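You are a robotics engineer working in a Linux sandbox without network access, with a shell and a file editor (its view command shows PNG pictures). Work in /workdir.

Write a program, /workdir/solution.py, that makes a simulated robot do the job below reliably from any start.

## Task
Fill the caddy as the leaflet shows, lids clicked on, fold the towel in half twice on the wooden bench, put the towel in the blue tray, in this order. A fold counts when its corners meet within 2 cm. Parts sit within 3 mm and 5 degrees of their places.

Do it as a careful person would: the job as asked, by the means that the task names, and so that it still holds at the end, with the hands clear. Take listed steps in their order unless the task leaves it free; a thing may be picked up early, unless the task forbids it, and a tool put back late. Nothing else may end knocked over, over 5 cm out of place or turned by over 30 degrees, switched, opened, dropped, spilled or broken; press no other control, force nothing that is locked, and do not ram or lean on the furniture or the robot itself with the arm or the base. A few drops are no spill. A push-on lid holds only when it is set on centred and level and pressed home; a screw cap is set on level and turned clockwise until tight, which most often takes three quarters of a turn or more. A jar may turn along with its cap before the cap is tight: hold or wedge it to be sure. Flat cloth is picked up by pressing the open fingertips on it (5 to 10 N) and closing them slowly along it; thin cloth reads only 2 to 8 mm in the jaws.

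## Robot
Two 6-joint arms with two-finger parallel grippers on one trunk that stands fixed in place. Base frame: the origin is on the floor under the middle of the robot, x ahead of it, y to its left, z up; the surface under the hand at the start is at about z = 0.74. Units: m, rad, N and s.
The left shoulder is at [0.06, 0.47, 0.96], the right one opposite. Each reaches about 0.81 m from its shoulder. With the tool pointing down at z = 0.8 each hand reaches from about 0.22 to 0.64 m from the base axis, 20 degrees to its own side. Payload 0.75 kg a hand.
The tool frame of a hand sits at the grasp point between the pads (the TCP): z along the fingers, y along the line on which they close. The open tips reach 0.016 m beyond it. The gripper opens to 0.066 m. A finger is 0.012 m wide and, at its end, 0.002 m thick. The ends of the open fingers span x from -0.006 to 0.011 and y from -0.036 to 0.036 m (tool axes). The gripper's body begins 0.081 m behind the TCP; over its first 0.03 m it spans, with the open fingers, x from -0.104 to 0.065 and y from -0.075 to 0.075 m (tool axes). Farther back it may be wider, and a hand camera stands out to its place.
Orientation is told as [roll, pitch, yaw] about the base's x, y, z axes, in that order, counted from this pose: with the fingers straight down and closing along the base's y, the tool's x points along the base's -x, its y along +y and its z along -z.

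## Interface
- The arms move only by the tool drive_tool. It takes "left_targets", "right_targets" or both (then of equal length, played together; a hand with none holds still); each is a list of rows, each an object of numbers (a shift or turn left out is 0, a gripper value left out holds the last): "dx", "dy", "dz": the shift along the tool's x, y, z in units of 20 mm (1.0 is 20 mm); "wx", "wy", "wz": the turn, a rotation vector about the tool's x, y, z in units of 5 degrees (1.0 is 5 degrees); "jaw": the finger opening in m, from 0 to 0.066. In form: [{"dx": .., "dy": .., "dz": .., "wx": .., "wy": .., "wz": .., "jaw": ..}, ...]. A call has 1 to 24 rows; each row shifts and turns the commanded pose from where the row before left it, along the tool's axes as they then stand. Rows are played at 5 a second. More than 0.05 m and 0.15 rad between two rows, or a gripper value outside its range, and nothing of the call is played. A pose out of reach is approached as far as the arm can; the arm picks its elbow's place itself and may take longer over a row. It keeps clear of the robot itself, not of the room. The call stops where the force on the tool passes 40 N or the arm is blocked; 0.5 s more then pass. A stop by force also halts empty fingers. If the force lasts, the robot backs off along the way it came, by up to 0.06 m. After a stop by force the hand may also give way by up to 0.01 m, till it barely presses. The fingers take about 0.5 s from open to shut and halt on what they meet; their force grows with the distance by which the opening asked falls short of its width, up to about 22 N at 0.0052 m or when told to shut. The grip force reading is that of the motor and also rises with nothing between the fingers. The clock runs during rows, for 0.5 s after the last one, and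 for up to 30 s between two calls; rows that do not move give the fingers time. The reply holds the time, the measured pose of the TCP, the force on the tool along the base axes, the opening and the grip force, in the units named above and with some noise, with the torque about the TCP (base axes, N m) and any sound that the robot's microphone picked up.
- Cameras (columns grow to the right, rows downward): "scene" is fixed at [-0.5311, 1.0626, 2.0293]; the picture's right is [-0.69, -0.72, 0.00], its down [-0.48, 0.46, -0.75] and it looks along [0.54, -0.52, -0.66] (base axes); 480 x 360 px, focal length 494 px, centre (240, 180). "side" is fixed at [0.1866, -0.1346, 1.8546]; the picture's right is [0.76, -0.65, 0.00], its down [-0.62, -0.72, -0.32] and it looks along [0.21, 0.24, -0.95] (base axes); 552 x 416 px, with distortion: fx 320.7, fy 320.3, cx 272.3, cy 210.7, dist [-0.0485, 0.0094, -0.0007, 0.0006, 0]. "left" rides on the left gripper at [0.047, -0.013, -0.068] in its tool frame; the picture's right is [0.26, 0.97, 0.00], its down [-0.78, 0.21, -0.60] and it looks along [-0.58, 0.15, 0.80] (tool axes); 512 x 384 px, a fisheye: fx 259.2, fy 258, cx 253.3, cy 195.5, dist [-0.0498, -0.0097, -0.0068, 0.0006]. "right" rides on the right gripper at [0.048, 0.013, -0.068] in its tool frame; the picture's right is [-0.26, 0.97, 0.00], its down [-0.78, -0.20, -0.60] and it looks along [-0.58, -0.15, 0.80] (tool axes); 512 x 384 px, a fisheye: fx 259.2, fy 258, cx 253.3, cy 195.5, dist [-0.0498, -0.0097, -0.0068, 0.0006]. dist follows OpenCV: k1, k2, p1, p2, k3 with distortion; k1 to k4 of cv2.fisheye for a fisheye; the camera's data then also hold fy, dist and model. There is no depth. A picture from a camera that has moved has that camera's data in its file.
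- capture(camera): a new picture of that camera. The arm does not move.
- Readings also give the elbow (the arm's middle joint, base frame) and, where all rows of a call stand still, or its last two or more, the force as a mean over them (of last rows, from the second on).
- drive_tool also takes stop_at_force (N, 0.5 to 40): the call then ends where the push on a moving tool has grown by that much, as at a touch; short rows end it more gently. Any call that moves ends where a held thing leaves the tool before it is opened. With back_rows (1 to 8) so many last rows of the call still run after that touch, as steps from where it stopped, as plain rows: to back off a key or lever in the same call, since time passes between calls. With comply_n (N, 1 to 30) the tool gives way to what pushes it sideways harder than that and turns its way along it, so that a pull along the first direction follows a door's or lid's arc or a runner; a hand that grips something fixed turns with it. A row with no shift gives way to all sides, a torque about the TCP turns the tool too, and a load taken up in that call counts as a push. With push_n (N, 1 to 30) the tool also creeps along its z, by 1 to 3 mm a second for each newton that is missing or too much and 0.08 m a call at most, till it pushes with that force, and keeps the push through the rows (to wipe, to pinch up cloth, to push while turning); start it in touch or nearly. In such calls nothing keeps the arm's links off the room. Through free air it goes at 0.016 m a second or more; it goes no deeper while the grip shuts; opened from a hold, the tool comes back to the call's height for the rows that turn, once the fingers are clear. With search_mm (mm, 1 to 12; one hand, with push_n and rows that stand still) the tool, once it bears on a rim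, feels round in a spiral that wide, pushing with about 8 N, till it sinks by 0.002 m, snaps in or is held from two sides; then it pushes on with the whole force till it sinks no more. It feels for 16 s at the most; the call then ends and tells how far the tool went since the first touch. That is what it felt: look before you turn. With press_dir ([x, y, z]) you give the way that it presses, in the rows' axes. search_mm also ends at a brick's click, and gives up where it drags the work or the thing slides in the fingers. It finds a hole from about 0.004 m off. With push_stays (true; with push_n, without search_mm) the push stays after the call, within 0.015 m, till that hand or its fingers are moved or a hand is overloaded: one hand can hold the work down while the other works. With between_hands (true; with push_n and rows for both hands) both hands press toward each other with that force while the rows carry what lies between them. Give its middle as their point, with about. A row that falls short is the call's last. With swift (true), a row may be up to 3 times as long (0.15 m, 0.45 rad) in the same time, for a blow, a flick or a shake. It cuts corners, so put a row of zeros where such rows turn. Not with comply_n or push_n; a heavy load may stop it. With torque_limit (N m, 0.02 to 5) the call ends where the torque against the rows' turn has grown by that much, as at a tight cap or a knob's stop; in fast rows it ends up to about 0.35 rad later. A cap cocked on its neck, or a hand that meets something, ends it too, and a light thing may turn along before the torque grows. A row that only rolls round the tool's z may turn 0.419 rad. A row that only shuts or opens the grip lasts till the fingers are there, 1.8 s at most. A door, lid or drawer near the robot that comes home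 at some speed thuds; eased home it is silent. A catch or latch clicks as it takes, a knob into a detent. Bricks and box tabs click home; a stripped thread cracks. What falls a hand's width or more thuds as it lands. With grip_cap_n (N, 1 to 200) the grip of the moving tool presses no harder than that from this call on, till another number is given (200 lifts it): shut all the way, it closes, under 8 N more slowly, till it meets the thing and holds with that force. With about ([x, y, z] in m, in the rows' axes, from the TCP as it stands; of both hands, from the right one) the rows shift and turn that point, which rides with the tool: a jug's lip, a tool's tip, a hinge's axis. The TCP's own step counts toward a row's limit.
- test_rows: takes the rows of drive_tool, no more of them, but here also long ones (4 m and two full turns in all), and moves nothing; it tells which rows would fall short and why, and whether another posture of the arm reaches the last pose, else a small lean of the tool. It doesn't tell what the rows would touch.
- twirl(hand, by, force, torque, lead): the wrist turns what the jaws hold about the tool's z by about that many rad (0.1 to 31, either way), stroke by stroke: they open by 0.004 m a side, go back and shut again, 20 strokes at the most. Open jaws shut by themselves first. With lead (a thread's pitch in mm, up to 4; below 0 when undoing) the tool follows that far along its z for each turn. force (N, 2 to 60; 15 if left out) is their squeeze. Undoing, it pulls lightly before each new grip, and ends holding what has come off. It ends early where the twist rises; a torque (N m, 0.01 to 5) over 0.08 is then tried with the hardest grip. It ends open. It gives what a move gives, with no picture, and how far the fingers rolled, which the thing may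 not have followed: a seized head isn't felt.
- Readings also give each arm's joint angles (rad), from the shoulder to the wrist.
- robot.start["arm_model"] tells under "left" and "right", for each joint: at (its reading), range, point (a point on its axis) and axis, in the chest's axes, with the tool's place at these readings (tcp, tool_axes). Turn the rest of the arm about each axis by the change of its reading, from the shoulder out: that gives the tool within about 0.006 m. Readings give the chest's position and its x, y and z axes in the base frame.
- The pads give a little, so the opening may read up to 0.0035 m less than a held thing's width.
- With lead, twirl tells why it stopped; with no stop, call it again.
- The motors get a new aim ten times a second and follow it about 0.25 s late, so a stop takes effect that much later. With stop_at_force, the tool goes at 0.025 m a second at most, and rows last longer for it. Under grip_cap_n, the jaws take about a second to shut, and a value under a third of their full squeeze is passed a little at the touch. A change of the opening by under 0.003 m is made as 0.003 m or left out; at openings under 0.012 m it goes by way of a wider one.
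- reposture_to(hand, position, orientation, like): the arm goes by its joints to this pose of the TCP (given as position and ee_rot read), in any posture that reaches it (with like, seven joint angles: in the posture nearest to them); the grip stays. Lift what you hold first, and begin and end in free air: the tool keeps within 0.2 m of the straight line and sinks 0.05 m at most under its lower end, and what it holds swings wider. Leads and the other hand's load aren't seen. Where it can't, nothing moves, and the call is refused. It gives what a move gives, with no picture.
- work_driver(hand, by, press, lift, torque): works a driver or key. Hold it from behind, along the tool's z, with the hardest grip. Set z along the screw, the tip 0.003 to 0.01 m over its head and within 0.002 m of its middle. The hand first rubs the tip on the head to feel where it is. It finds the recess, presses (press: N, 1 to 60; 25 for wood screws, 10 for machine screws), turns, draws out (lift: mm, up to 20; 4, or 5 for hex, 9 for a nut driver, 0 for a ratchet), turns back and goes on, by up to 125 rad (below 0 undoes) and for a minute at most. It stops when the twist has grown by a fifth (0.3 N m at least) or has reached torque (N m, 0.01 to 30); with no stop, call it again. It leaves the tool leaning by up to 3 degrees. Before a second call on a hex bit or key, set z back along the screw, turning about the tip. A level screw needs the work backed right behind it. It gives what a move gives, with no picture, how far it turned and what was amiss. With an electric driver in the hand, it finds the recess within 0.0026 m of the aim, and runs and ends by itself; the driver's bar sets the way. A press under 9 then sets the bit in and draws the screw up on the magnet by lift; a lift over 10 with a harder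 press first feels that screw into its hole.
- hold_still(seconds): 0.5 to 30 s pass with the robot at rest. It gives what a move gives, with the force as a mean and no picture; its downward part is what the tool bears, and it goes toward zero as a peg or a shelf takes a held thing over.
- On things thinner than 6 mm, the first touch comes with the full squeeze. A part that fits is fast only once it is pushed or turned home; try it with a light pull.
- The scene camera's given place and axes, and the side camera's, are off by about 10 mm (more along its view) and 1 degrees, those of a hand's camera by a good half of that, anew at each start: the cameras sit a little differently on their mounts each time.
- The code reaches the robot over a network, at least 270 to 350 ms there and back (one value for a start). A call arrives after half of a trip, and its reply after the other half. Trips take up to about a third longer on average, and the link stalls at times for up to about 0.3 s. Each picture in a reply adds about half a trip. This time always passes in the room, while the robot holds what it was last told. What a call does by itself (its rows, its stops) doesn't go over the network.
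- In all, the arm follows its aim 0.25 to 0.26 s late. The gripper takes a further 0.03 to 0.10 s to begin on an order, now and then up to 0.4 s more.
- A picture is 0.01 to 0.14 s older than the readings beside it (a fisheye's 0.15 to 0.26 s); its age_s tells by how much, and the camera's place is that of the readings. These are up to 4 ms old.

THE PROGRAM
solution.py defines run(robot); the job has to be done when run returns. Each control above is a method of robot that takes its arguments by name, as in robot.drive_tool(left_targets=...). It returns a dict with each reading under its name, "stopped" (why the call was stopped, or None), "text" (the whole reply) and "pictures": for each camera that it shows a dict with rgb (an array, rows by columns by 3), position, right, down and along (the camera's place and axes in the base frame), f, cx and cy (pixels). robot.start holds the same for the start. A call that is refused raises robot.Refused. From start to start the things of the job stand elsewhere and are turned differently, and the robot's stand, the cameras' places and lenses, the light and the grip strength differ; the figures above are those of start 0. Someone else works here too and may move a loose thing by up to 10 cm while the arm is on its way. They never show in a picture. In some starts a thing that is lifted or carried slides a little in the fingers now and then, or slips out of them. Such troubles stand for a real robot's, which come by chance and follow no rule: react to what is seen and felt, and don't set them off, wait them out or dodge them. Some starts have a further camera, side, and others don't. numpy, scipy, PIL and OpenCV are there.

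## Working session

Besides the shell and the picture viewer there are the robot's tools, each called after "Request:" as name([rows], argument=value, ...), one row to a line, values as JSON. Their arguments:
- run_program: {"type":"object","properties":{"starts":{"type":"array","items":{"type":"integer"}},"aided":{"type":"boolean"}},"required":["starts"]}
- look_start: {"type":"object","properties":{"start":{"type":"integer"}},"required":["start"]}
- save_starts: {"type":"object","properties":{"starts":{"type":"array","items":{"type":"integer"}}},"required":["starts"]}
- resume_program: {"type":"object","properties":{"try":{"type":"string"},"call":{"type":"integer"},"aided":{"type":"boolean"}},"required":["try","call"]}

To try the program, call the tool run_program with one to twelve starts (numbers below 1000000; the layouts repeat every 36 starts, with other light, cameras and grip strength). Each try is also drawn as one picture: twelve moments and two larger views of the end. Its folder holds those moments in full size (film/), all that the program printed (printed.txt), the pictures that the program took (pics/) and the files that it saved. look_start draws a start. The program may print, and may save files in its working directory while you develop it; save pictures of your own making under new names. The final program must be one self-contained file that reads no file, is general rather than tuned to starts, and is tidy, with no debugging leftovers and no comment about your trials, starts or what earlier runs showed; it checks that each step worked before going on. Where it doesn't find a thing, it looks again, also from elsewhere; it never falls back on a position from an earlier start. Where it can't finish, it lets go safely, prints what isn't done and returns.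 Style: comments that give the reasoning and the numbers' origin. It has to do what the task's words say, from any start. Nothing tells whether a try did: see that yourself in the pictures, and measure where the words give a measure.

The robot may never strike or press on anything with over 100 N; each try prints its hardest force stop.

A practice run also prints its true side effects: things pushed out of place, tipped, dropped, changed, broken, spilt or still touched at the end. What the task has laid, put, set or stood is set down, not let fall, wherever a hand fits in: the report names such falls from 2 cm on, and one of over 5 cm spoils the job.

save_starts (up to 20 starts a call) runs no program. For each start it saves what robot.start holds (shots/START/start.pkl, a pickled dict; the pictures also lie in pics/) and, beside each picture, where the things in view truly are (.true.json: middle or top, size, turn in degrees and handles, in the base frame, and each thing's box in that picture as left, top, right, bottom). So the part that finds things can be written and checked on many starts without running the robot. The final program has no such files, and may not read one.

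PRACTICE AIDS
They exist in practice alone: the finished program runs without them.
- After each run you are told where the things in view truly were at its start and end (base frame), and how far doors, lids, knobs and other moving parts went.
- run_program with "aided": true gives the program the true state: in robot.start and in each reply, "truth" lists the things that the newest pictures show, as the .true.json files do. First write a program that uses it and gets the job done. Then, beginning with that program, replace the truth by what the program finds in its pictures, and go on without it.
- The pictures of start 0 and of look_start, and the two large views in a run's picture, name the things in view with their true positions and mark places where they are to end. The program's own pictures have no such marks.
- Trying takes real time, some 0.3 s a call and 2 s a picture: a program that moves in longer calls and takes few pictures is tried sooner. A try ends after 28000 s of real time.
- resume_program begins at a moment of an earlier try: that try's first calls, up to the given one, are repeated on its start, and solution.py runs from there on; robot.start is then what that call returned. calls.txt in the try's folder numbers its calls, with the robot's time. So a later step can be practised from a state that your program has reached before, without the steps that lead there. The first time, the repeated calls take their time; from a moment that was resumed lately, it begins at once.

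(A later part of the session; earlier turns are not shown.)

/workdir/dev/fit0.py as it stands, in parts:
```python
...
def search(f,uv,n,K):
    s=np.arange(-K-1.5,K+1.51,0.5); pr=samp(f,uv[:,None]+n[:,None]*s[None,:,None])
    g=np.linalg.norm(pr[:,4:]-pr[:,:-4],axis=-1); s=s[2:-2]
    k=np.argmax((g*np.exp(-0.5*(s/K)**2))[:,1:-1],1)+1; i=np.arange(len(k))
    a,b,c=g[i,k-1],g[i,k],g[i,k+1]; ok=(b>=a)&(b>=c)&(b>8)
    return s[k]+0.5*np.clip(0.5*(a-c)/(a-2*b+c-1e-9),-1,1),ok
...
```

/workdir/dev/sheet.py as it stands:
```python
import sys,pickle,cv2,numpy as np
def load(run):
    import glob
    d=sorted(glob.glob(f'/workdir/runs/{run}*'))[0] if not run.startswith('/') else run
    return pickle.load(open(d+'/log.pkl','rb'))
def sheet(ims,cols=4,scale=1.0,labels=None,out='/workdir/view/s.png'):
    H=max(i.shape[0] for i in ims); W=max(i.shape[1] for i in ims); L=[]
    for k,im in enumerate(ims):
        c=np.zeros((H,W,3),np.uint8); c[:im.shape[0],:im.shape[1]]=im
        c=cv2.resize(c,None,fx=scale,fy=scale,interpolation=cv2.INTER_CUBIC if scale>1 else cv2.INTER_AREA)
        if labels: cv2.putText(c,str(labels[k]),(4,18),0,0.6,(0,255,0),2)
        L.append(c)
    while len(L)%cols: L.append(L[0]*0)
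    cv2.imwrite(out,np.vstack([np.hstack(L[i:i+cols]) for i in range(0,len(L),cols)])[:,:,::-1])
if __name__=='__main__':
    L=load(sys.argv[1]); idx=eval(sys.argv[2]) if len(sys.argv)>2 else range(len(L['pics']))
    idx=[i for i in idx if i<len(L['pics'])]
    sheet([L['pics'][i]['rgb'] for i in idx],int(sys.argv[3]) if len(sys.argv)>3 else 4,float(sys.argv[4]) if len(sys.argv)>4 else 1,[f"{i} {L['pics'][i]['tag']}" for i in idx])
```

```bash
cd /workdir; cut -c1-330 runs/008_start108/out.txt | grep -v '^left_\|^right_\|^chest\|^$\|^t:\|joints allow'
```

```text
cal 264 405 0.17075922806508909
cal 140 248 0.2046320759937484
cal 246 349 0.1805215433859113
cal 269 420 0.19598234430661393
offsets [-2.1815  0.0076 -0.258   3.2199  0.181  -0.4081 -0.1435 -0.0802 -0.0248] res [[-0.1 -0.5  0.4 -0.1  0.2 -0.5]
 [-0.3  0.  -0.6  0.1 -0.6  0. ]
 [ 0.4  0.1  0.1  0.6  0.2  0.7]]
[17] t=28.1 at left p=[0.5768 0.321  0.814 ] e=[3.5866 0.7013 2.96  ] eR=[-0.2  0.2  0.5] F=[2.0, -0.6, 2.2] jaw=0.066 g=0.1  
      true tcp [0.5809 0.333  0.815 ] syrup bottle [0.579, 0.334, 0.799] tilt 0 [0.74, 0.858] ('off', array([0., 0.])) {}
[18] t=30.4 closed left p=[0.5761 0.3213 0.8123] e=[2.8866 1.0013 1.26  ] eR=[-0.1 -0.1  0.4] F=[-3.0, 0.8, 2.9] jaw=0.0391 g=32.7  
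      true tcp [0.5802 0.3334 0.8133] syrup bottle [0.577, 0.324, 0.799] tilt 0 [0.74, 0.858] ('off', array([ -2., -10.])) {}
[20] t=32.5 lifted left p=[0.5723 0.3227 0.9314] e=[ -0.9134   2.4013 -19.64  ] eR=[0.9 2.5 0.3] F=[0.0, -0.1, -6.0] jaw=0.0391 g=31.8  
      true tcp [0.5755 0.3324 0.9325] syrup bottle [0.572, 0.324, 0.918] tilt 3 [0.858, 0.978] ('off', array([ -7., -10.])) {}
[24] t=38.2 over left p=[0.4088 0.3945 0.8674] e=[ 0.3893 -2.1057  3.5272] eR=[-0.1 -0.3 -0.3] F=[0.5, -0.6, 1.7] jaw=0.0391 g=32.2  
      true tcp [0.4105 0.4016 0.8678] syrup bottle [0.408, 0.396, 0.854] tilt 0 [0.795, 0.913] ('off', array([-2.6, -5.3])) {}
[26] t=40.1 over left p=[0.4102 0.3968 0.8469] e=[ 1.2093 -3.1408  3.0272] eR=[-0.2 -0.3 -0.4] F=[1.7, -1.0, 1.6] jaw=0.0391 g=32.0  
      true tcp [0.4121 0.4046 0.8473] syrup bottle [0.41, 0.399, 0.833] tilt 0 [0.774, 0.892] ('off', array([-0.6, -2.3])) {}
[28] t=42.1 over left p=[0.4095 0.397  0.8465] e=[ 1.9294 -3.2759  1.6272] eR=[-0.2 -0.2 -0.2] F=[2.5, -0.6, 1.5] jaw=0.0391 g=31.8  
      true tcp [0.4114 0.4048 0.8469] syrup bottle [0.409, 0.399, 0.833] tilt 0 [0.774, 0.892] ('off', array([-1.6, -2.3])) {}
the left tool went since the first touch: [0.0015, 0.0023, 0.0002]
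[30] t=61.9 in left p=[0.4121 0.4004 0.8205] e=[0. 0. 0.] eR=[0. 0. 0.] F=[-14.5, -5.5, 13.7] jaw=0.0391 g=31.7  
      true tcp [0.4143 0.4091 0.8209] syrup bottle [0.412, 0.403, 0.807] tilt 2 [0.748, 0.867] ('off', array([1.4, 1.7])) {}
[31] t=64.2 open left p=[0.4152 0.4082 0.8182] e=[ 3.1  7.8 -2.3] eR=[0.6 0.1 0.6] F=[-5.8, -1.6, 4.0] jaw=0.0524 g=1.3  
      true tcp [0.4172 0.4171 0.8186] syrup bottle [0.411, 0.405, 0.808] tilt 2 [0.748, 0.868] ('off', array([0.4, 3.7])) {}
[33] t=65.7 after left p=[0.4137 0.4135 0.8698] e=[  1.6  13.1 -10.7] eR=[1.1 1.2 1.1] F=[-0.5, -1.2, -4.9] jaw=0.0521 g=0.0  
      true tcp [0.4151 0.4203 0.8703] syrup bottle [0.41, 0.402, 0.807] tilt 0 [0.748, 0.866] ('off', array([-0.6,  0.7])) {}
[42] t=78.1 at left p=[0.4233 0.5427 0.7831] e=[ 5.6539 14.2844 -1.0256] eR=[ 0.2 -0.2  1.5] F=[1.6, 0.0, 2.6] jaw=0.066 g=0.0  
      true tcp [0.4223 0.5533 0.7838] sugar shaker [0.42, 0.554, 0.772] tilt 0 [0.74, 0.804] ('off', array([0., 0.])) {}
[43] t=80.5 closed left p=[0.423  0.5418 0.7828] e=[ 5.3539 13.3844 -1.3256] eR=[ 0.1 -0.2  1.5] F=[4.0, 1.0, 0.8] jaw=0.0387 g=32.1  
      true tcp [0.4221 0.5523 0.7835] sugar shaker [0.422, 0.545, 0.772] tilt 0 [0.74, 0.804] ('off', array([ 2., -9.])) {}
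[45] t=82.5 lifted left p=[0.4157 0.5401 0.9123] e=[ -1.9461  11.6844 -11.8256] eR=[-0.2  1.5  1.5] F=[-0.4, -0.6, -5.1] jaw=0.0387 g=32.3  
      true tcp [0.4155 0.5459 0.9135] sugar shaker [0.415, 0.54, 0.901] tilt 2 [0.869, 0.934] ('off', array([ -5., -14.])) {}
[49] t=88.0 over left p=[0.3466 0.3994 0.8355] e=[ 7.7331 12.311  -4.3027] eR=[ 0.7 -0.2  1.3] F=[4.8, -0.9, -1.3] jaw=0.0387 g=32.1  
      true tcp [0.3484 0.4057 0.8358] sugar shaker [0.345, 0.401, 0.824] tilt 1 [0.792, 0.856] ('off', array([-3.7, -3.6])) {}
[51] t=89.9 over left p=[0.3489 0.3987 0.8206] e=[ 8.3682 10.0311 -2.2027] eR=[ 0.7 -0.5  0.7] F=[0.8, 0.1, 3.3] jaw=0.0387 g=32.4  
      true tcp [0.3509 0.4059 0.8209] sugar shaker [0.347, 0.401, 0.81] tilt 1 [0.777, 0.842] ('off', array([-1.7, -3.6])) {}
[53] t=91.8 over left p=[0.348  0.3995 0.8183] e=[ 7.8033  9.2511 -1.5027] eR=[ 0.6 -0.5  0.6] F=[1.3, -0.7, 4.0] jaw=0.0387 g=32.1  
      true tcp [0.35   0.4067 0.8186] sugar shaker [0.347, 0.402, 0.807] tilt 1 [0.775, 0.839] ('off', array([-1.7, -2.6])) {}
STOPPED stopped in row 10 (left hand): it sank and bears again, or is held from two sides; the commanded pose is now the measured one
the left tool went since the first touch: [0.0022, 0.006, -0.0219]
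stopped in row 10 (left hand): it sank and bears again, or is held from two sides; the commanded pose is now the measured one
[55] t=107.7 in left p=[0.3516 0.4046 0.7913] e=[0. 0. 0.] eR=[0. 0. 0.] F=[-0.4, -0.6, 0.5] jaw=0.0387 g=32.0 stopped in row 10 (left hand): it sank and bears again, or is held from two sides; the commanded pose is now the measured one 
      true tcp [0.3539 0.4133 0.7916] sugar shaker [0.35, 0.408, 0.781] tilt 3 [0.748, 0.814] ('off', array([1.3, 3.4])) {}
[56] t=109.9 open left p=[0.3524 0.4039 0.7915] e=[ 0.8 -0.7  0.2] eR=[-0.2 -0.3  0. ] F=[0.2, 0.1, 1.5] jaw=0.0518 g=0.1  
      true tcp [0.3548 0.4126 0.7918] sugar shaker [0.348, 0.408, 0.78] tilt 0 [0.748, 0.812] ('off', array([-0.7,  3.4])) {}
[58] t=111.4 after left p=[0.3463 0.4055 0.8475] e=[-5.3  0.9 -3.8] eR=[0.  0.7 0.2] F=[-0.4, -0.5, -4.9] jaw=0.0518 g=0.1  
      true tcp [0.3479 0.4113 0.8479] sugar shaker [0.348, 0.408, 0.78] tilt 0 [0.748, 0.812] ('off', array([-0.7,  3.4])) {}
[67] t=123.7 at left p=[0.3563 0.5435 0.7628] e=[-0.828  -5.7839 -0.7241] eR=[-0.4 -0.4  0.1] F=[-3.1, -2.4, 1.7] jaw=0.0657 g=0.0  
      true tcp [0.3551 0.5536 0.7633] bottle lid [0.355, 0.554, 0.757] tilt 0 [0.74, 0.774] ('off', array([0., 0.])) {}
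[68] t=125.9 closed left p=[0.3551 0.5459 0.763 ] e=[-2.028  -3.3839 -0.5241] eR=[-0.4 -0.   0.2] F=[-4.4, 0.2, 1.8] jaw=0.0298 g=32.4  
      true tcp [0.3539 0.5559 0.7635] bottle lid [0.356, 0.55, 0.757] tilt 1 [0.74, 0.774] ('off', array([ 1., -4.])) {}
[70] t=128.0 lifted left p=[0.3553 0.5465 0.8972] e=[-1.828  -2.7839 -6.3241] eR=[-0.8  0.9  0.1] F=[0.6, -0.9, -4.0] jaw=0.0298 g=32.3  
      true tcp [0.3554 0.5509 0.8985] bottle lid [0.358, 0.548, 0.891] tilt 1 [0.874, 0.909] ('off', array([ 3., -6.])) {}
[74] t=133.4 over left p=[0.4077 0.3974 0.9121] e=[-3.4779  3.5843 -2.2623] eR=[-0.2  0.2  0.6] F=[-6.4, 2.7, 0.1] jaw=0.0298 g=32.1  
      true tcp [0.409  0.403  0.9125] bottle lid [0.409, 0.398, 0.906] tilt 1 [0.889, 0.924] ('off', array([-2., -4.])) {}
[76] t=135.3 over left p=[0.4122 0.3956 0.8996] e=[ 0.4221 -0.8157  3.2377] eR=[-0.4 -0.7 -0.1] F=[1.3, -0.8, 3.7] jaw=0.0298 g=32.3  
      true tcp [0.4137 0.4019 0.9   ] bottle lid [0.414, 0.397, 0.894] tilt 1 [0.876, 0.911] ('off', array([ 3., -5.])) {}
[78] t=137.2 over left p=[0.4081 0.398  0.8935] e=[ 0.7221 -2.0157  3.1377] eR=[-0.4 -0.6 -0.1] F=[1.5, -0.8, 3.6] jaw=0.0298 g=32.0  
      true tcp [0.4096 0.4043 0.8939] bottle lid [0.409, 0.399, 0.887] tilt 1 [0.87, 0.905] ('off', array([-2., -3.])) {}
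[80] t=139.0 over left p=[0.408  0.3992 0.8928] e=[ 0.0221 -2.4157  1.4377] eR=[-0.4 -0.5  0.1] F=[1.7, -2.3, 0.9] jaw=0.0298 g=32.4  
      true tcp [0.4095 0.4055 0.8932] bottle lid [0.409, 0.4, 0.887] tilt 1 [0.87, 0.904] ('off', array([-2., -2.])) {}
[82] t=143.6 push 5 left p=[0.4093 0.4004 0.8639] e=[  1.3221  -1.2157 -27.4623] eR=[-0.3 -0.7 -0.1] F=[0.9, 0.3, 3.8] jaw=0.0298 g=31.5  
      true tcp [0.411  0.4077 0.8643] bottle lid [0.411, 0.402, 0.858] tilt 2 [0.841, 0.876] ('off', array([0., 0.])) {}
heard: snap
[84] t=148.1 push 15 left p=[0.414  0.4003 0.8598] e=[  6.0221  -1.3157 -31.5623] eR=[-0.4 -2.1 -0.1] F=[-5.3, 2.8, 16.1] jaw=0.0298 g=31.8  ['heard: snap']
      true tcp [0.4157 0.4082 0.8601] bottle lid [0.415, 0.402, 0.855] tilt 2 [0.837, 0.873] ('off', array([4., 0.])) {}
[86] t=152.5 push 25 left p=[0.4189 0.4    0.8561] e=[ 10.9221  -1.6157 -35.2623] eR=[-0.6 -3.3 -0.1] F=[-7.9, 2.7, 29.7] jaw=0.0298 g=31.5  
      true tcp [0.4207 0.4085 0.8564] bottle lid [0.42, 0.402, 0.855] tilt 5 [0.836, 0.874] ('off', array([9., 0.])) {}
[87] t=154.9 open left p=[0.4095 0.4011 0.8396] e=[ -9.4   1.1 -16.5] eR=[0.5 2.6 0.4] F=[-0.8, -0.3, 1.8] jaw=0.0518 g=0.0  
      true tcp [0.4113 0.4093 0.8399] bottle lid [0.411, 0.403, 0.854] tilt 0 [0.837, 0.871] ('off', array([0., 1.])) {}
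[89] t=156.4 after left p=[0.4043 0.4021 0.8897] e=[-14.6   2.1 -26.4] eR=[0.8 4.2 0.1] F=[-0.3, -1.2, -4.5] jaw=0.0518 g=0.0  
      true tcp [0.4056 0.4081 0.8901] bottle lid [0.411, 0.403, 0.854] tilt 0 [0.837, 0.871] ('off', array([0., 1.])) {}
[98] t=169.1 at left p=[0.6068 0.3931 0.7575] e=[-15.8701   0.4241 -27.5248] eR=[ 0.4  3.1 -0. ] F=[-6.0, 0.9, 6.5] jaw=0.0657 g=0.2  
      true tcp [0.6094 0.4068 0.7584] shaker lid [0.609, 0.406, 0.747] tilt 0 [0.74, 0.754] ('off', array([0., 0.])) {}
[99] t=171.3 closed left p=[0.6068 0.3906 0.7572] e=[-15.8701  -2.0759 -27.8248] eR=[ 0.4  3.2 -0. ] F=[-4.4, -0.2, 7.8] jaw=0.0397 g=31.7  
      true tcp [0.6095 0.4043 0.7581] shaker lid [0.607, 0.394, 0.747] tilt 0 [0.74, 0.754] ('off', array([ -2., -12.])) {}
[101] t=173.5 lifted left p=[0.6097 0.3924 0.879 ] e=[-12.9701  -0.2759 -46.0248] eR=[0.9 5.2 0.3] F=[-1.0, 0.0, -4.2] jaw=0.0397 g=32.0  
      true tcp [0.6117 0.4037 0.8801] shaker lid [0.609, 0.394, 0.869] tilt 2 [0.861, 0.876] ('off', array([  0., -12.])) {}
[105] t=179.6 over left p=[0.3426 0.4031 0.8478] e=[-12.4021   3.9536 -17.6152] eR=[0.9 3.9 0.5] F=[1.8, 1.3, -3.9] jaw=0.0391 g=29.9  
      true tcp [0.3441 0.4085 0.8481] shaker lid [0.342, 0.404, 0.839] tilt 41 [0.817, 0.861] ('off', array([-7., -3.])) {}
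[107] t=181.4 over left p=[0.3487 0.4016 0.8391] e=[-11.9021   0.8536 -11.3152] eR=[ 0.7  3.  -0.1] F=[-5.5, 1.3, 10.2] jaw=0.0391 g=30.0  
      true tcp [0.3504 0.4078 0.8394] shaker lid [0.349, 0.403, 0.83] tilt 42 [0.809, 0.852] ('off', array([ 0., -4.])) {}
[109] t=183.4 over left p=[0.3523 0.4011 0.8369] e=[-6.9021 -2.2464 -7.5152] eR=[ 0.4  2.1 -0.2] F=[-0.9, -0.2, 12.1] jaw=0.0391 g=30.1  
      true tcp [0.3541 0.4077 0.8372] shaker lid [0.352, 0.403, 0.829] tilt 33 [0.809, 0.848] ('off', array([ 3., -4.])) {}
[111] t=185.4 over left p=[0.3537 0.4016 0.835 ] e=[-1.1021 -4.3464 -4.4152] eR=[-0.   1.  -0.2] F=[2.8, -3.3, 13.1] jaw=0.0391 g=29.8  
      true tcp [0.3557 0.4087 0.8353] shaker lid [0.354, 0.404, 0.827] tilt 26 [0.81, 0.844] ('off', array([ 5., -3.])) {}
[113] t=187.2 over left p=[0.3507 0.4023 0.833 ] e=[ 2.2979 -5.2464 -3.4152] eR=[-0.4  0.3 -0.3] F=[8.0, -3.4, 13.7] jaw=0.0387 g=28.5  
      true tcp [0.3527 0.4095 0.8334] shaker lid [0.351, 0.404, 0.825] tilt 18 [0.811, 0.839] ('off', array([ 2., -3.])) {}
[115] t=191.7 push 5 left p=[0.3449 0.4047 0.8315] e=[-3.5021 -2.8464 -4.9152] eR=[-0.1  1.4  0.2] F=[5.0, -2.9, 4.5] jaw=0.0387 g=27.9  
      true tcp [0.3468 0.4115 0.8318] shaker lid [0.345, 0.407, 0.824] tilt 15 [0.81, 0.837] ('off', array([-4.,  0.])) {}
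[117] t=196.2 push 15 left p=[0.3478 0.4044 0.8268] e=[-0.6021 -3.1464 -9.6152] eR=[-0.1  0.5 -0.3] F=[1.8, -1.3, 17.9] jaw=0.0387 g=28.2  
      true tcp [0.3498 0.4118 0.8271] shaker lid [0.348, 0.407, 0.82] tilt 3 [0.811, 0.828] ('off', array([-1.,  0.])) {}
[119] t=200.7 push 25 left p=[0.3531 0.4035 0.821 ] e=[  4.6979  -4.0464 -15.4152] eR=[-0.5 -0.8 -0.4] F=[-2.4, -0.4, 31.0] jaw=0.0387 g=29.3  
      true tcp [0.3553 0.4117 0.8213] shaker lid [0.355, 0.406, 0.816] tilt 7 [0.806, 0.826] ('off', array([ 6., -1.])) {}
[120] t=203.0 open left p=[0.3529 0.4009 0.8212] e=[-0.2 -2.6  0.2] eR=[-0.  -0.2 -0.6] F=[-2.0, -2.2, 28.5] jaw=0.0518 g=0.1  
      true tcp [0.3552 0.4091 0.8215] shaker lid [0.355, 0.41, 0.818] tilt 6 [0.809, 0.828] ('off', array([6., 3.])) {}
[122] t=204.5 after left p=[0.3345 0.4085 0.859 ] e=[-18.6   5.  -22. ] eR=[1.3 4.7 0.5] F=[-1.0, 0.2, -4.9] jaw=0.0518 g=0.1  
      true tcp [0.3358 0.4132 0.8594] shaker lid [0.35, 0.407, 0.812] tilt 0 [0.805, 0.819] ('off', array([1., 0.])) {}
```

```bash
cd /workdir; python3 dev/sheet.py 008_start108 'range(4,44)' 6 0.62
```

```text
(no output)
```

View /workdir/view/s.png

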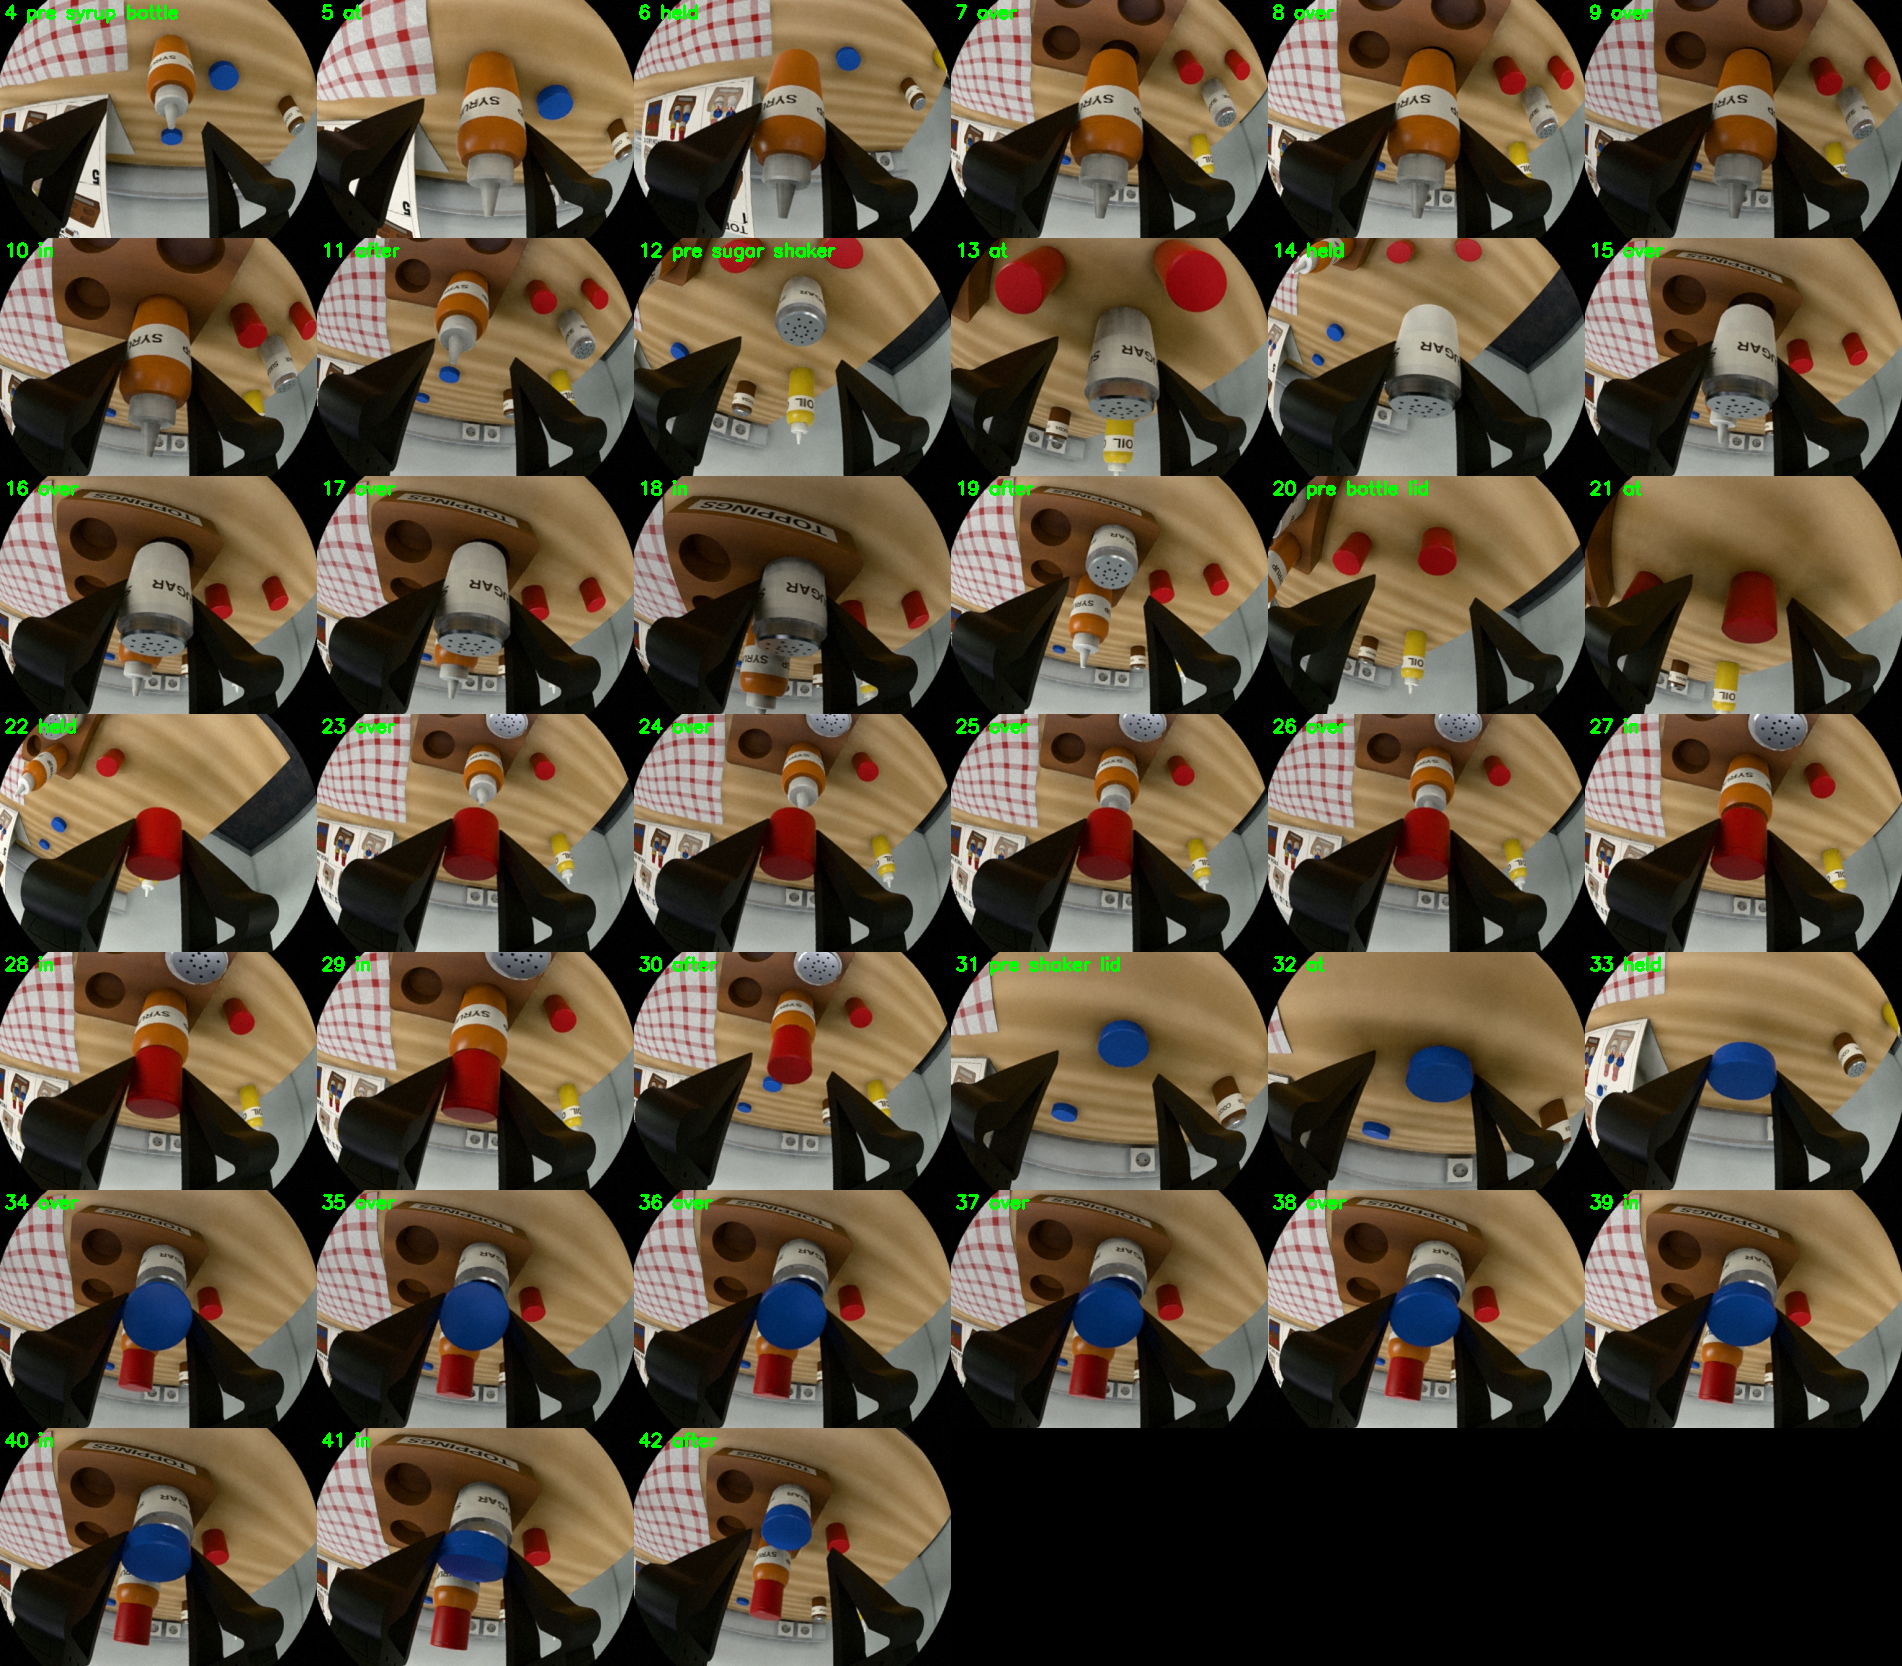

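```bash
cd /workdir; cat > dev/o.sh <<'E'
#!/bin/bash
# compact view of an aided log
python3 - "$@" <<'P'
import sys,re
t=open(f'/workdir/runs/{sys.argv[1]}/out.txt').read()
t=re.sub(r'\n      true tcp',' | tcp',t)
for l in t.split('\n'):
    if re.match(r'(left_|right_|chest|t:|$|stopped)',l) or 'joints allow' in l: continue
    if len(sys.argv)>2 and not re.search(sys.argv[2],l): continue
    l=re.sub(r' (left|right) p=\[.*?\] e=\[.*?\] eR=\[.*?\]','',l); l=re.sub(r"\('off', array\((.*?)\)\)",r'off \1',l); l=l.replace('{}','').replace('; the commanded pose is now the measured one','')
    print(re.sub(' +',' ',l)[:250])
P
E
chmod +x dev/o.sh; for s in 0 36 72; do echo == $s; dev/o.sh 008_start$s 'offsets|closed|in F|push|after|heard|STOP|touch|open' ; done
```

```text
== 0
offsets [-1.965 -0.2153 -0.2425 2.7006 0.3055 0.4388 0.1344 -0.0058 -0.0287] res [[-0. -0.1 -0. 0.2 -0.1 -0. ]]
[18] t=29.0 closed F=[-1.7, 1.1, 3.8] jaw=0.0391 g=21.6 | tcp [0.5793 0.3315 0.8134] syrup bottle [0.576, 0.323, 0.799] tilt 0 [0.74, 0.858] off [ -3., -11.] 
the left tool went since the first touch: [0.0025, 0.0009, -0.0004]
[33] t=63.9 open F=[-3.0, -0.9, 4.0] jaw=0.0528 g=0.7 | tcp [0.4173 0.4158 0.816 ] syrup bottle [0.412, 0.404, 0.808] tilt 2 [0.748, 0.867] off [1.4, 2.7] 
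[35] t=65.4 after F=[-1.4, -1.2, -3.6] jaw=0.0524 g=0.0 | tcp [0.4134 0.419 0.8668] syrup bottle [0.412, 0.401, 0.807] tilt 0 [0.748, 0.866] off [ 1.4, -0.3] 
[45] t=79.7 closed F=[-3.0, 0.4, 2.6] jaw=0.0388 g=21.9 | tcp [0.42 0.5533 0.7843] sugar shaker [0.421, 0.548, 0.772] tilt 0 [0.74, 0.804] off [ 1., -6.] 
the left tool went since the first touch: [-0.0038, -0.0026, -0.0023]
[58] t=112.5 open F=[-0.7, 3.4, 7.3] jaw=0.0505 g=0.0 | tcp [0.348 0.4078 0.7888] sugar shaker [0.344, 0.398, 0.78] tilt 0 [0.748, 0.812] off [-4.7, -6.6] 
[60] t=114.0 after F=[-0.7, 0.9, -5.6] jaw=0.0517 g=0.1 | tcp [0.3402 0.4032 0.8417] sugar shaker [0.343, 0.396, 0.78] tilt 0 [0.748, 0.812] off [-5.7, -8.6] 
[70] t=128.3 closed F=[-3.9, -0.1, -0.4] jaw=0.03 g=22.1 | tcp [0.3546 0.5543 0.763 ] bottle lid [0.357, 0.55, 0.757] tilt 0 [0.74, 0.774] off [ 1., -4.] 
[82] t=143.4 push 5 F=[-0.7, -0.1, 10.0] jaw=0.03 g=22.8 | tcp [0.4085 0.3998 0.861 ] bottle lid [0.408, 0.394, 0.855] tilt 1 [0.838, 0.873] off [3., 0.] 
heard: snap
[84] t=147.8 push 15 F=[-3.2, 1.0, 16.6] jaw=0.03 g=21.7 ['heard: snap'] | tcp [0.4115 0.3997 0.8573] bottle lid [0.411, 0.394, 0.855] tilt 3 [0.837, 0.873] off [6., 0.] 
[86] t=152.2 push 25 F=[-9.0, 1.6, 29.1] jaw=0.03 g=21.8 | tcp [0.414 0.3998 0.8572] bottle lid [0.413, 0.394, 0.855] tilt 4 [0.836, 0.873] off [8., 0.] 
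[87] t=154.4 open F=[0.6, -0.3, 3.2] jaw=0.0521 g=0.0 | tcp [0.4069 0.4009 0.8425] bottle lid [0.406, 0.395, 0.854] tilt 0 [0.837, 0.871] off [1., 1.] 
[89] t=155.8 after F=[-0.3, -0.5, -5.2] jaw=0.0521 g=0.0 | tcp [0.4006 0.4008 0.8916] bottle lid [0.406, 0.395, 0.854] tilt 0 [0.837, 0.871] off [1., 1.] 
[99] t=170.4 closed F=[-6.8, 2.0, 10.8] jaw=0.0 g=17.2 | tcp [0.6129 0.4087 0.7602] shaker lid [0.668, 0.463, 0.747] tilt 0 [0.74, 0.754] off [59., 57.] 
[115] t=192.1 push 5 F=[-10.2, -6.6, 5.9] jaw=0.0 g=18.0 | tcp [-0.2545 0.2537 1.0954] shaker lid [0.668, 0.463, 0.747] tilt 0 [0.74, 0.754] off [324., 67.] 
[117] t=196.5 push 15 F=[-5.6, -4.0, 2.4] jaw=0.0 g=17.3 | tcp [-0.256 0.2551 1.0187] shaker lid [0.668, 0.463, 0.747] tilt 0 [0.74, 0.754] off [324., 67.] 
[119] t=200.9 push 25 F=[-0.7, -1.7, 3.0] jaw=0.0 g=17.4 | tcp [-0.258 0.2552 0.9436] shaker lid [0.668, 0.463, 0.747] tilt 0 [0.74, 0.754] off [324., 67.] 
[120] t=203.3 open F=[1.0, -0.2, 2.5] jaw=0.0517 g=0.0 | tcp [-0.2579 0.2562 0.9423] shaker lid [0.668, 0.463, 0.747] tilt 0 [0.74, 0.754] off [324., 67.] 
[122] t=204.8 after F=[0.1, 0.0, -3.7] jaw=0.0517 g=0.1 | tcp [-0.2552 0.2578 0.9922] shaker lid [0.668, 0.463, 0.747] tilt 0 [0.74, 0.754] off [324., 67.] 
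== 36
offsets [-1.9682 -0.0131 -0.2945 2.9549 0.0577 -0.0114 0.0655 0.0967 0.0697] res [[ 0.1 -0.1 0.5 -0. 0.4 -0.3]
[17] t=27.7 closed F=[-1.3, 0.7, 3.6] jaw=0.0389 g=32.7 | tcp [0.5808 0.3333 0.8155] syrup bottle [0.577, 0.325, 0.799] tilt 0 [0.74, 0.858] off [-2., -9.] 
STOPPED stopped in row 10 (left hand): it sank and bears again, or is held from two sides
the left tool went since the first touch: [-0.0081, 0.0092, -0.0219]
[28] t=56.9 open F=[0.1, 1.0, 1.1] jaw=0.0518 g=0.1 | tcp [0.4101 0.4152 0.8233] syrup bottle [0.406, 0.41, 0.807] tilt 0 [0.748, 0.866] off [-4.6, 8.7] 
[30] t=58.3 after F=[-0.8, 0.8, -5.4] jaw=0.0518 g=0.0 | tcp [0.405 0.4143 0.8758] syrup bottle [0.406, 0.41, 0.807] tilt 0 [0.748, 0.866] off [-4.6, 8.7] 
[39] t=71.0 closed F=[0.9, 1.0, 5.0] jaw=0.0389 g=33.3 | tcp [0.4218 0.5541 0.7853] sugar shaker [0.421, 0.548, 0.772] tilt 0 [0.74, 0.804] off [ 1., -6.] 
the left tool went since the first touch: [0.0063, -0.0031, -0.0001]
[54] t=104.1 open F=[0.1, 0.0, 1.6] jaw=0.0518 g=0.0 | tcp [0.3613 0.4017 0.812 ] sugar shaker [0.361, 0.4, 0.802] tilt 0 [0.77, 0.834] off [12.3, -4.6] 
[56] t=105.6 after F=[-0.4, 0.5, -5.1] jaw=0.0518 g=0.0 | tcp [0.3536 0.4014 0.8638] sugar shaker [0.361, 0.4, 0.802] tilt 0 [0.77, 0.834] off [12.3, -4.6] 
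[66] t=119.5 closed F=[-3.8, -2.7, 1.0] jaw=0.0299 g=32.6 | tcp [0.3543 0.5534 0.763 ] bottle lid [0.356, 0.549, 0.757] tilt 1 [0.74, 0.775] off [ 1., -5.] 
[78] t=134.3 push 5 F=[1.0, -1.1, 7.5] jaw=0.0299 g=32.4 | tcp [0.4103 0.415 0.8716] bottle lid [0.411, 0.41, 0.866] tilt 2 [0.848, 0.884] off [5., 0.] 
[80] t=138.6 push 15 F=[-1.3, 0.0, 18.4] jaw=0.0295 g=31.1 | tcp [0.4164 0.4146 0.8665] bottle lid [0.419, 0.41, 0.862] tilt 22 [0.838, 0.885] off [13., 0.] 
[82] t=143.0 push 25 F=[-4.9, 0.5, 29.7] jaw=0.0292 g=31.3 | tcp [0.4222 0.4139 0.8658] bottle lid [0.425, 0.409, 0.861] tilt 26 [0.837, 0.885] off [19., -1.] 
[83] t=145.1 open F=[0.8, -1.2, 1.9] jaw=0.0522 g=0.0 | tcp [0.4091 0.4164 0.8459] bottle lid [0.416, 0.408, 0.86] tilt 28 [0.836, 0.884] off [10., -2.] 
[85] t=146.6 after F=[0.0, -0.3, -5.6] jaw=0.0522 g=0.0 | tcp [0.4063 0.4152 0.896 ] bottle lid [0.416, 0.408, 0.86] tilt 28 [0.836, 0.884] off [10., -2.] 
[95] t=160.7 closed F=[-8.0, 0.6, 8.7] jaw=0.04 g=32.3 | tcp [0.6103 0.4032 0.7588] shaker lid [0.607, 0.395, 0.747] tilt 0 [0.74, 0.754] off [ -2., -11.] 
[111] t=179.6 push 5 F=[3.6, -0.7, 6.8] jaw=0.04 g=32.6 | tcp [0.3759 0.4025 0.8455] shaker lid [0.373, 0.399, 0.834] tilt 1 [0.827, 0.841] off [11., -1.] 
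[113] t=183.9 push 15 F=[2.2, -0.4, 16.7] jaw=0.04 g=33.3 | tcp [0.3809 0.4022 0.8439] shaker lid [0.378, 0.398, 0.832] tilt 1 [0.825, 0.84] off [16., -2.] 
heard: snap
[115] t=188.3 push 25 F=[3.1, 1.0, 30.8] jaw=0.04 g=33.2 ['heard: snap'] | tcp [0.3894 0.4008 0.8434] shaker lid [0.387, 0.396, 0.832] tilt 3 [0.824, 0.84] off [25., -4.] 
[116] t=190.2 open F=[1.1, -1.2, 28.1] jaw=0.0511 g=0.0 | tcp [0.3894 0.3996 0.8433] shaker lid [0.392, 0.394, 0.777] tilt 0 [0.77, 0.784] off [30., -6.] 
[118] t=191.6 after F=[-0.8, -0.6, -4.0] jaw=0.0518 g=0.1 | tcp [0.3686 0.4038 0.8748] shaker lid [0.39, 0.4, 0.777] tilt 0 [0.77, 0.784] off [28., 0.] 
== 72
offsets [-1.9159 -0.2448 0.1496 2.9616 -0.3065 0.3984 -0.4128 0.1579 0.1269] res [[ 0.3 -0.5 0.5 -0.2 0.5 -0.4]
[18] t=28.7 closed F=[-5.4, 1.6, 2.9] jaw=0.0393 g=20.6 | tcp [0.5792 0.3336 0.8135] syrup bottle [0.577, 0.326, 0.799] tilt 0 [0.74, 0.858] off [-2., -8.] 
STOPPED stopped in row 10 (left hand): it sank and bears again, or is held from two sides
the left tool went since the first touch: [-0.0057, -0.0039, -0.0219]
[31] t=52.1 open F=[0.3, -0.9, 0.0] jaw=0.0522 g=0.1 | tcp [0.407 0.4049 0.8207] syrup bottle [0.406, 0.401, 0.807] tilt 0 [0.748, 0.866] off [-4.6, -0.3] 
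[33] t=53.6 after F=[-0.1, -0.9, -5.4] jaw=0.0522 g=0.1 | tcp [0.4018 0.404 0.8764] syrup bottle [0.406, 0.401, 0.807] tilt 0 [0.748, 0.866] off [-4.6, -0.3] 
[43] t=67.0 closed F=[1.0, -0.4, 3.8] jaw=0.039 g=21.0 | tcp [0.4219 0.5539 0.7846] sugar shaker [0.421, 0.548, 0.772] tilt 0 [0.74, 0.804] off [ 1., -6.] 
the left tool went since the first touch: [-0.001, 0.0119, -0.0002]
[56] t=90.6 open F=[0.3, -1.2, 3.5] jaw=0.0516 g=0.0 | tcp [0.3508 0.4245 0.8113] sugar shaker [0.351, 0.42, 0.802] tilt 0 [0.77, 0.834] off [ 2.3, 15.4] 
[58] t=92.0 after F=[-0.7, 0.7, -4.8] jaw=0.0516 g=0.0 | tcp [0.3423 0.424 0.8643] sugar shaker [0.351, 0.42, 0.802] tilt 0 [0.77, 0.834] off [ 2.3, 15.4] 
[68] t=105.6 closed F=[1.4, -0.5, 1.6] jaw=0.03 g=21.4 | tcp [0.3569 0.5529 0.7631] bottle lid [0.357, 0.548, 0.757] tilt 0 [0.74, 0.774] off [ 2., -6.] 
[84] t=123.0 push 5 F=[0.7, -0.2, 7.3] jaw=0.03 g=20.7 | tcp [0.4099 0.4085 0.8714] bottle lid [0.408, 0.404, 0.866] tilt 1 [0.849, 0.883] off [2., 3.] 
[86] t=127.3 push 15 F=[-0.2, 0.8, 16.7] jaw=0.0303 g=20.7 | tcp [0.4138 0.4081 0.8696] bottle lid [0.411, 0.404, 0.866] tilt 3 [0.848, 0.884] off [5., 3.] 
[88] t=131.5 push 25 F=[-6.5, 1.3, 28.8] jaw=0.0291 g=20.7 | tcp [0.4193 0.4072 0.8555] bottle lid [0.416, 0.403, 0.863] tilt 14 [0.842, 0.883] off [10., 2.] 
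[89] t=133.5 open F=[1.4, 0.7, 2.1] jaw=0.0522 g=0.0 | tcp [0.409 0.4106 0.838 ] bottle lid [0.412, 0.399, 0.86] tilt 18 [0.838, 0.883] off [ 6., -2.] 
[91] t=134.9 after F=[-0.4, 0.4, -5.3] jaw=0.0522 g=0.1 | tcp [0.4012 0.4108 0.8863] bottle lid [0.411, 0.4, 0.86] tilt 17 [0.838, 0.883] off [ 5., -1.] 
[101] t=148.5 closed F=[1.8, 0.5, 5.8] jaw=0.0399 g=21.3 | tcp [0.6128 0.4069 0.7591] shaker lid [0.609, 0.399, 0.747] tilt 1 [0.74, 0.755] off [ 0., -7.] 
[117] t=166.5 push 5 F=[0.7, -0.4, 6.3] jaw=0.0399 g=21.0 | tcp [0.3552 0.4266 0.8495] shaker lid [0.353, 0.423, 0.839] tilt 9 [0.829, 0.849] off [1., 3.] 
[119] t=170.8 push 15 F=[-9.1, 0.0, 26.0] jaw=0.0396 g=20.6 | tcp [0.3533 0.4305 0.7968] shaker lid [0.35, 0.427, 0.789] tilt 50 [0.766, 0.813] off [-2., 7.] 
[121] t=175.0 push 25 F=[-11.0, 2.8, 28.2] jaw=0.0393 g=21.4 | tcp [0.3542 0.4308 0.7961] shaker lid [0.351, 0.427, 0.789] tilt 48 [0.766, 0.812] off [-1., 7.] 
[122] t=177.1 open F=[-0.3, 0.0, 6.6] jaw=0.0519 g=0.1 | tcp [0.3508 0.4307 0.7888] shaker lid [0.354, 0.429, 0.777] tilt 0 [0.77, 0.784] off [2., 9.] 
[124] t=178.4 after F=[-1.4, -1.1, -6.2] jaw=0.0525 g=0.0 | tcp [0.3437 0.4296 0.8414] shaker lid [0.354, 0.429, 0.777] tilt 0 [0.77, 0.784] off [2., 9.] 
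```

```bash
cd /workdir; python3 - <<'E'
import sys; sys.path.insert(0,'dev')
from sheet import *
L=load('008_start36'); P=L['pics'][-6:]
for p in P: print(p['tag'],[(t['name'][:8],t['centre'],t['tilt']) for t in p['truth'] if t['name'] in('topping caddy','syrup bottle','sugar shaker') or ('lid' in t['name'] and t['centre'][2]>0.76)])
sheet([p['rgb'] for p in P],3,1.1)
E
ls runs/008_start36/film
```

```text
over [('topping ', [0.328, 0.391, 0.755], 0), ('syrup bo', [0.341, 0.432, 0.809], 8), ('sugar sh', [0.308, 0.405, 0.802], 0), ('bottle l', [0.331, 0.434, 0.859], 22), ('shaker l', [0.363, 0.401, 0.845], 2)]
over [('topping ', [0.328, 0.391, 0.755], 0), ('syrup bo', [0.342, 0.431, 0.809], 7), ('sugar sh', [0.308, 0.405, 0.802], 0), ('bottle l', [0.333, 0.433, 0.86], 19), ('shaker l', [0.365, 0.4, 0.846], 2)]
in [('topping ', [0.328, 0.391, 0.755], 0), ('syrup bo', [0.341, 0.432, 0.809], 8), ('sugar sh', [0.308, 0.405, 0.802], 0), ('bottle l', [0.333, 0.434, 0.857], 9), ('shaker l', [0.373, 0.399, 0.834], 1)]
in [('topping ', [0.328, 0.391, 0.755], 0), ('syrup bo', [0.341, 0.432, 0.809], 7), ('sugar sh', [0.308, 0.405, 0.802], 0), ('bottle l', [0.336, 0.434, 0.856], 5), ('shaker l', [0.378, 0.398, 0.832], 1)]
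in [('topping ', [0.328, 0.391, 0.755], 0), ('syrup bo', [0.345, 0.431, 0.808], 3), ('sugar sh', [0.308, 0.405, 0.802], 0), ('bottle l', [0.343, 0.433, 0.855], 2), ('shaker l', [0.387, 0.396, 0.832], 3)]
after [('topping ', [0.326, 0.393, 0.755], 0), ('syrup bo', [0.342, 0.434, 0.808], 3), ('sugar sh', [0.306, 0.407, 0.802], 0), ('bottle l', [0.34, 0.434, 0.855], 3), ('shaker l', [0.39, 0.4, 0.777], 0)]
00_0s.png
01_14s.png
02_26s.png
03_55s.png
04_66s.png
05_77s.png
06_102s.png
07_115s.png
08_128s.png
09_156s.png
10_175s.png
11_192s.png
```

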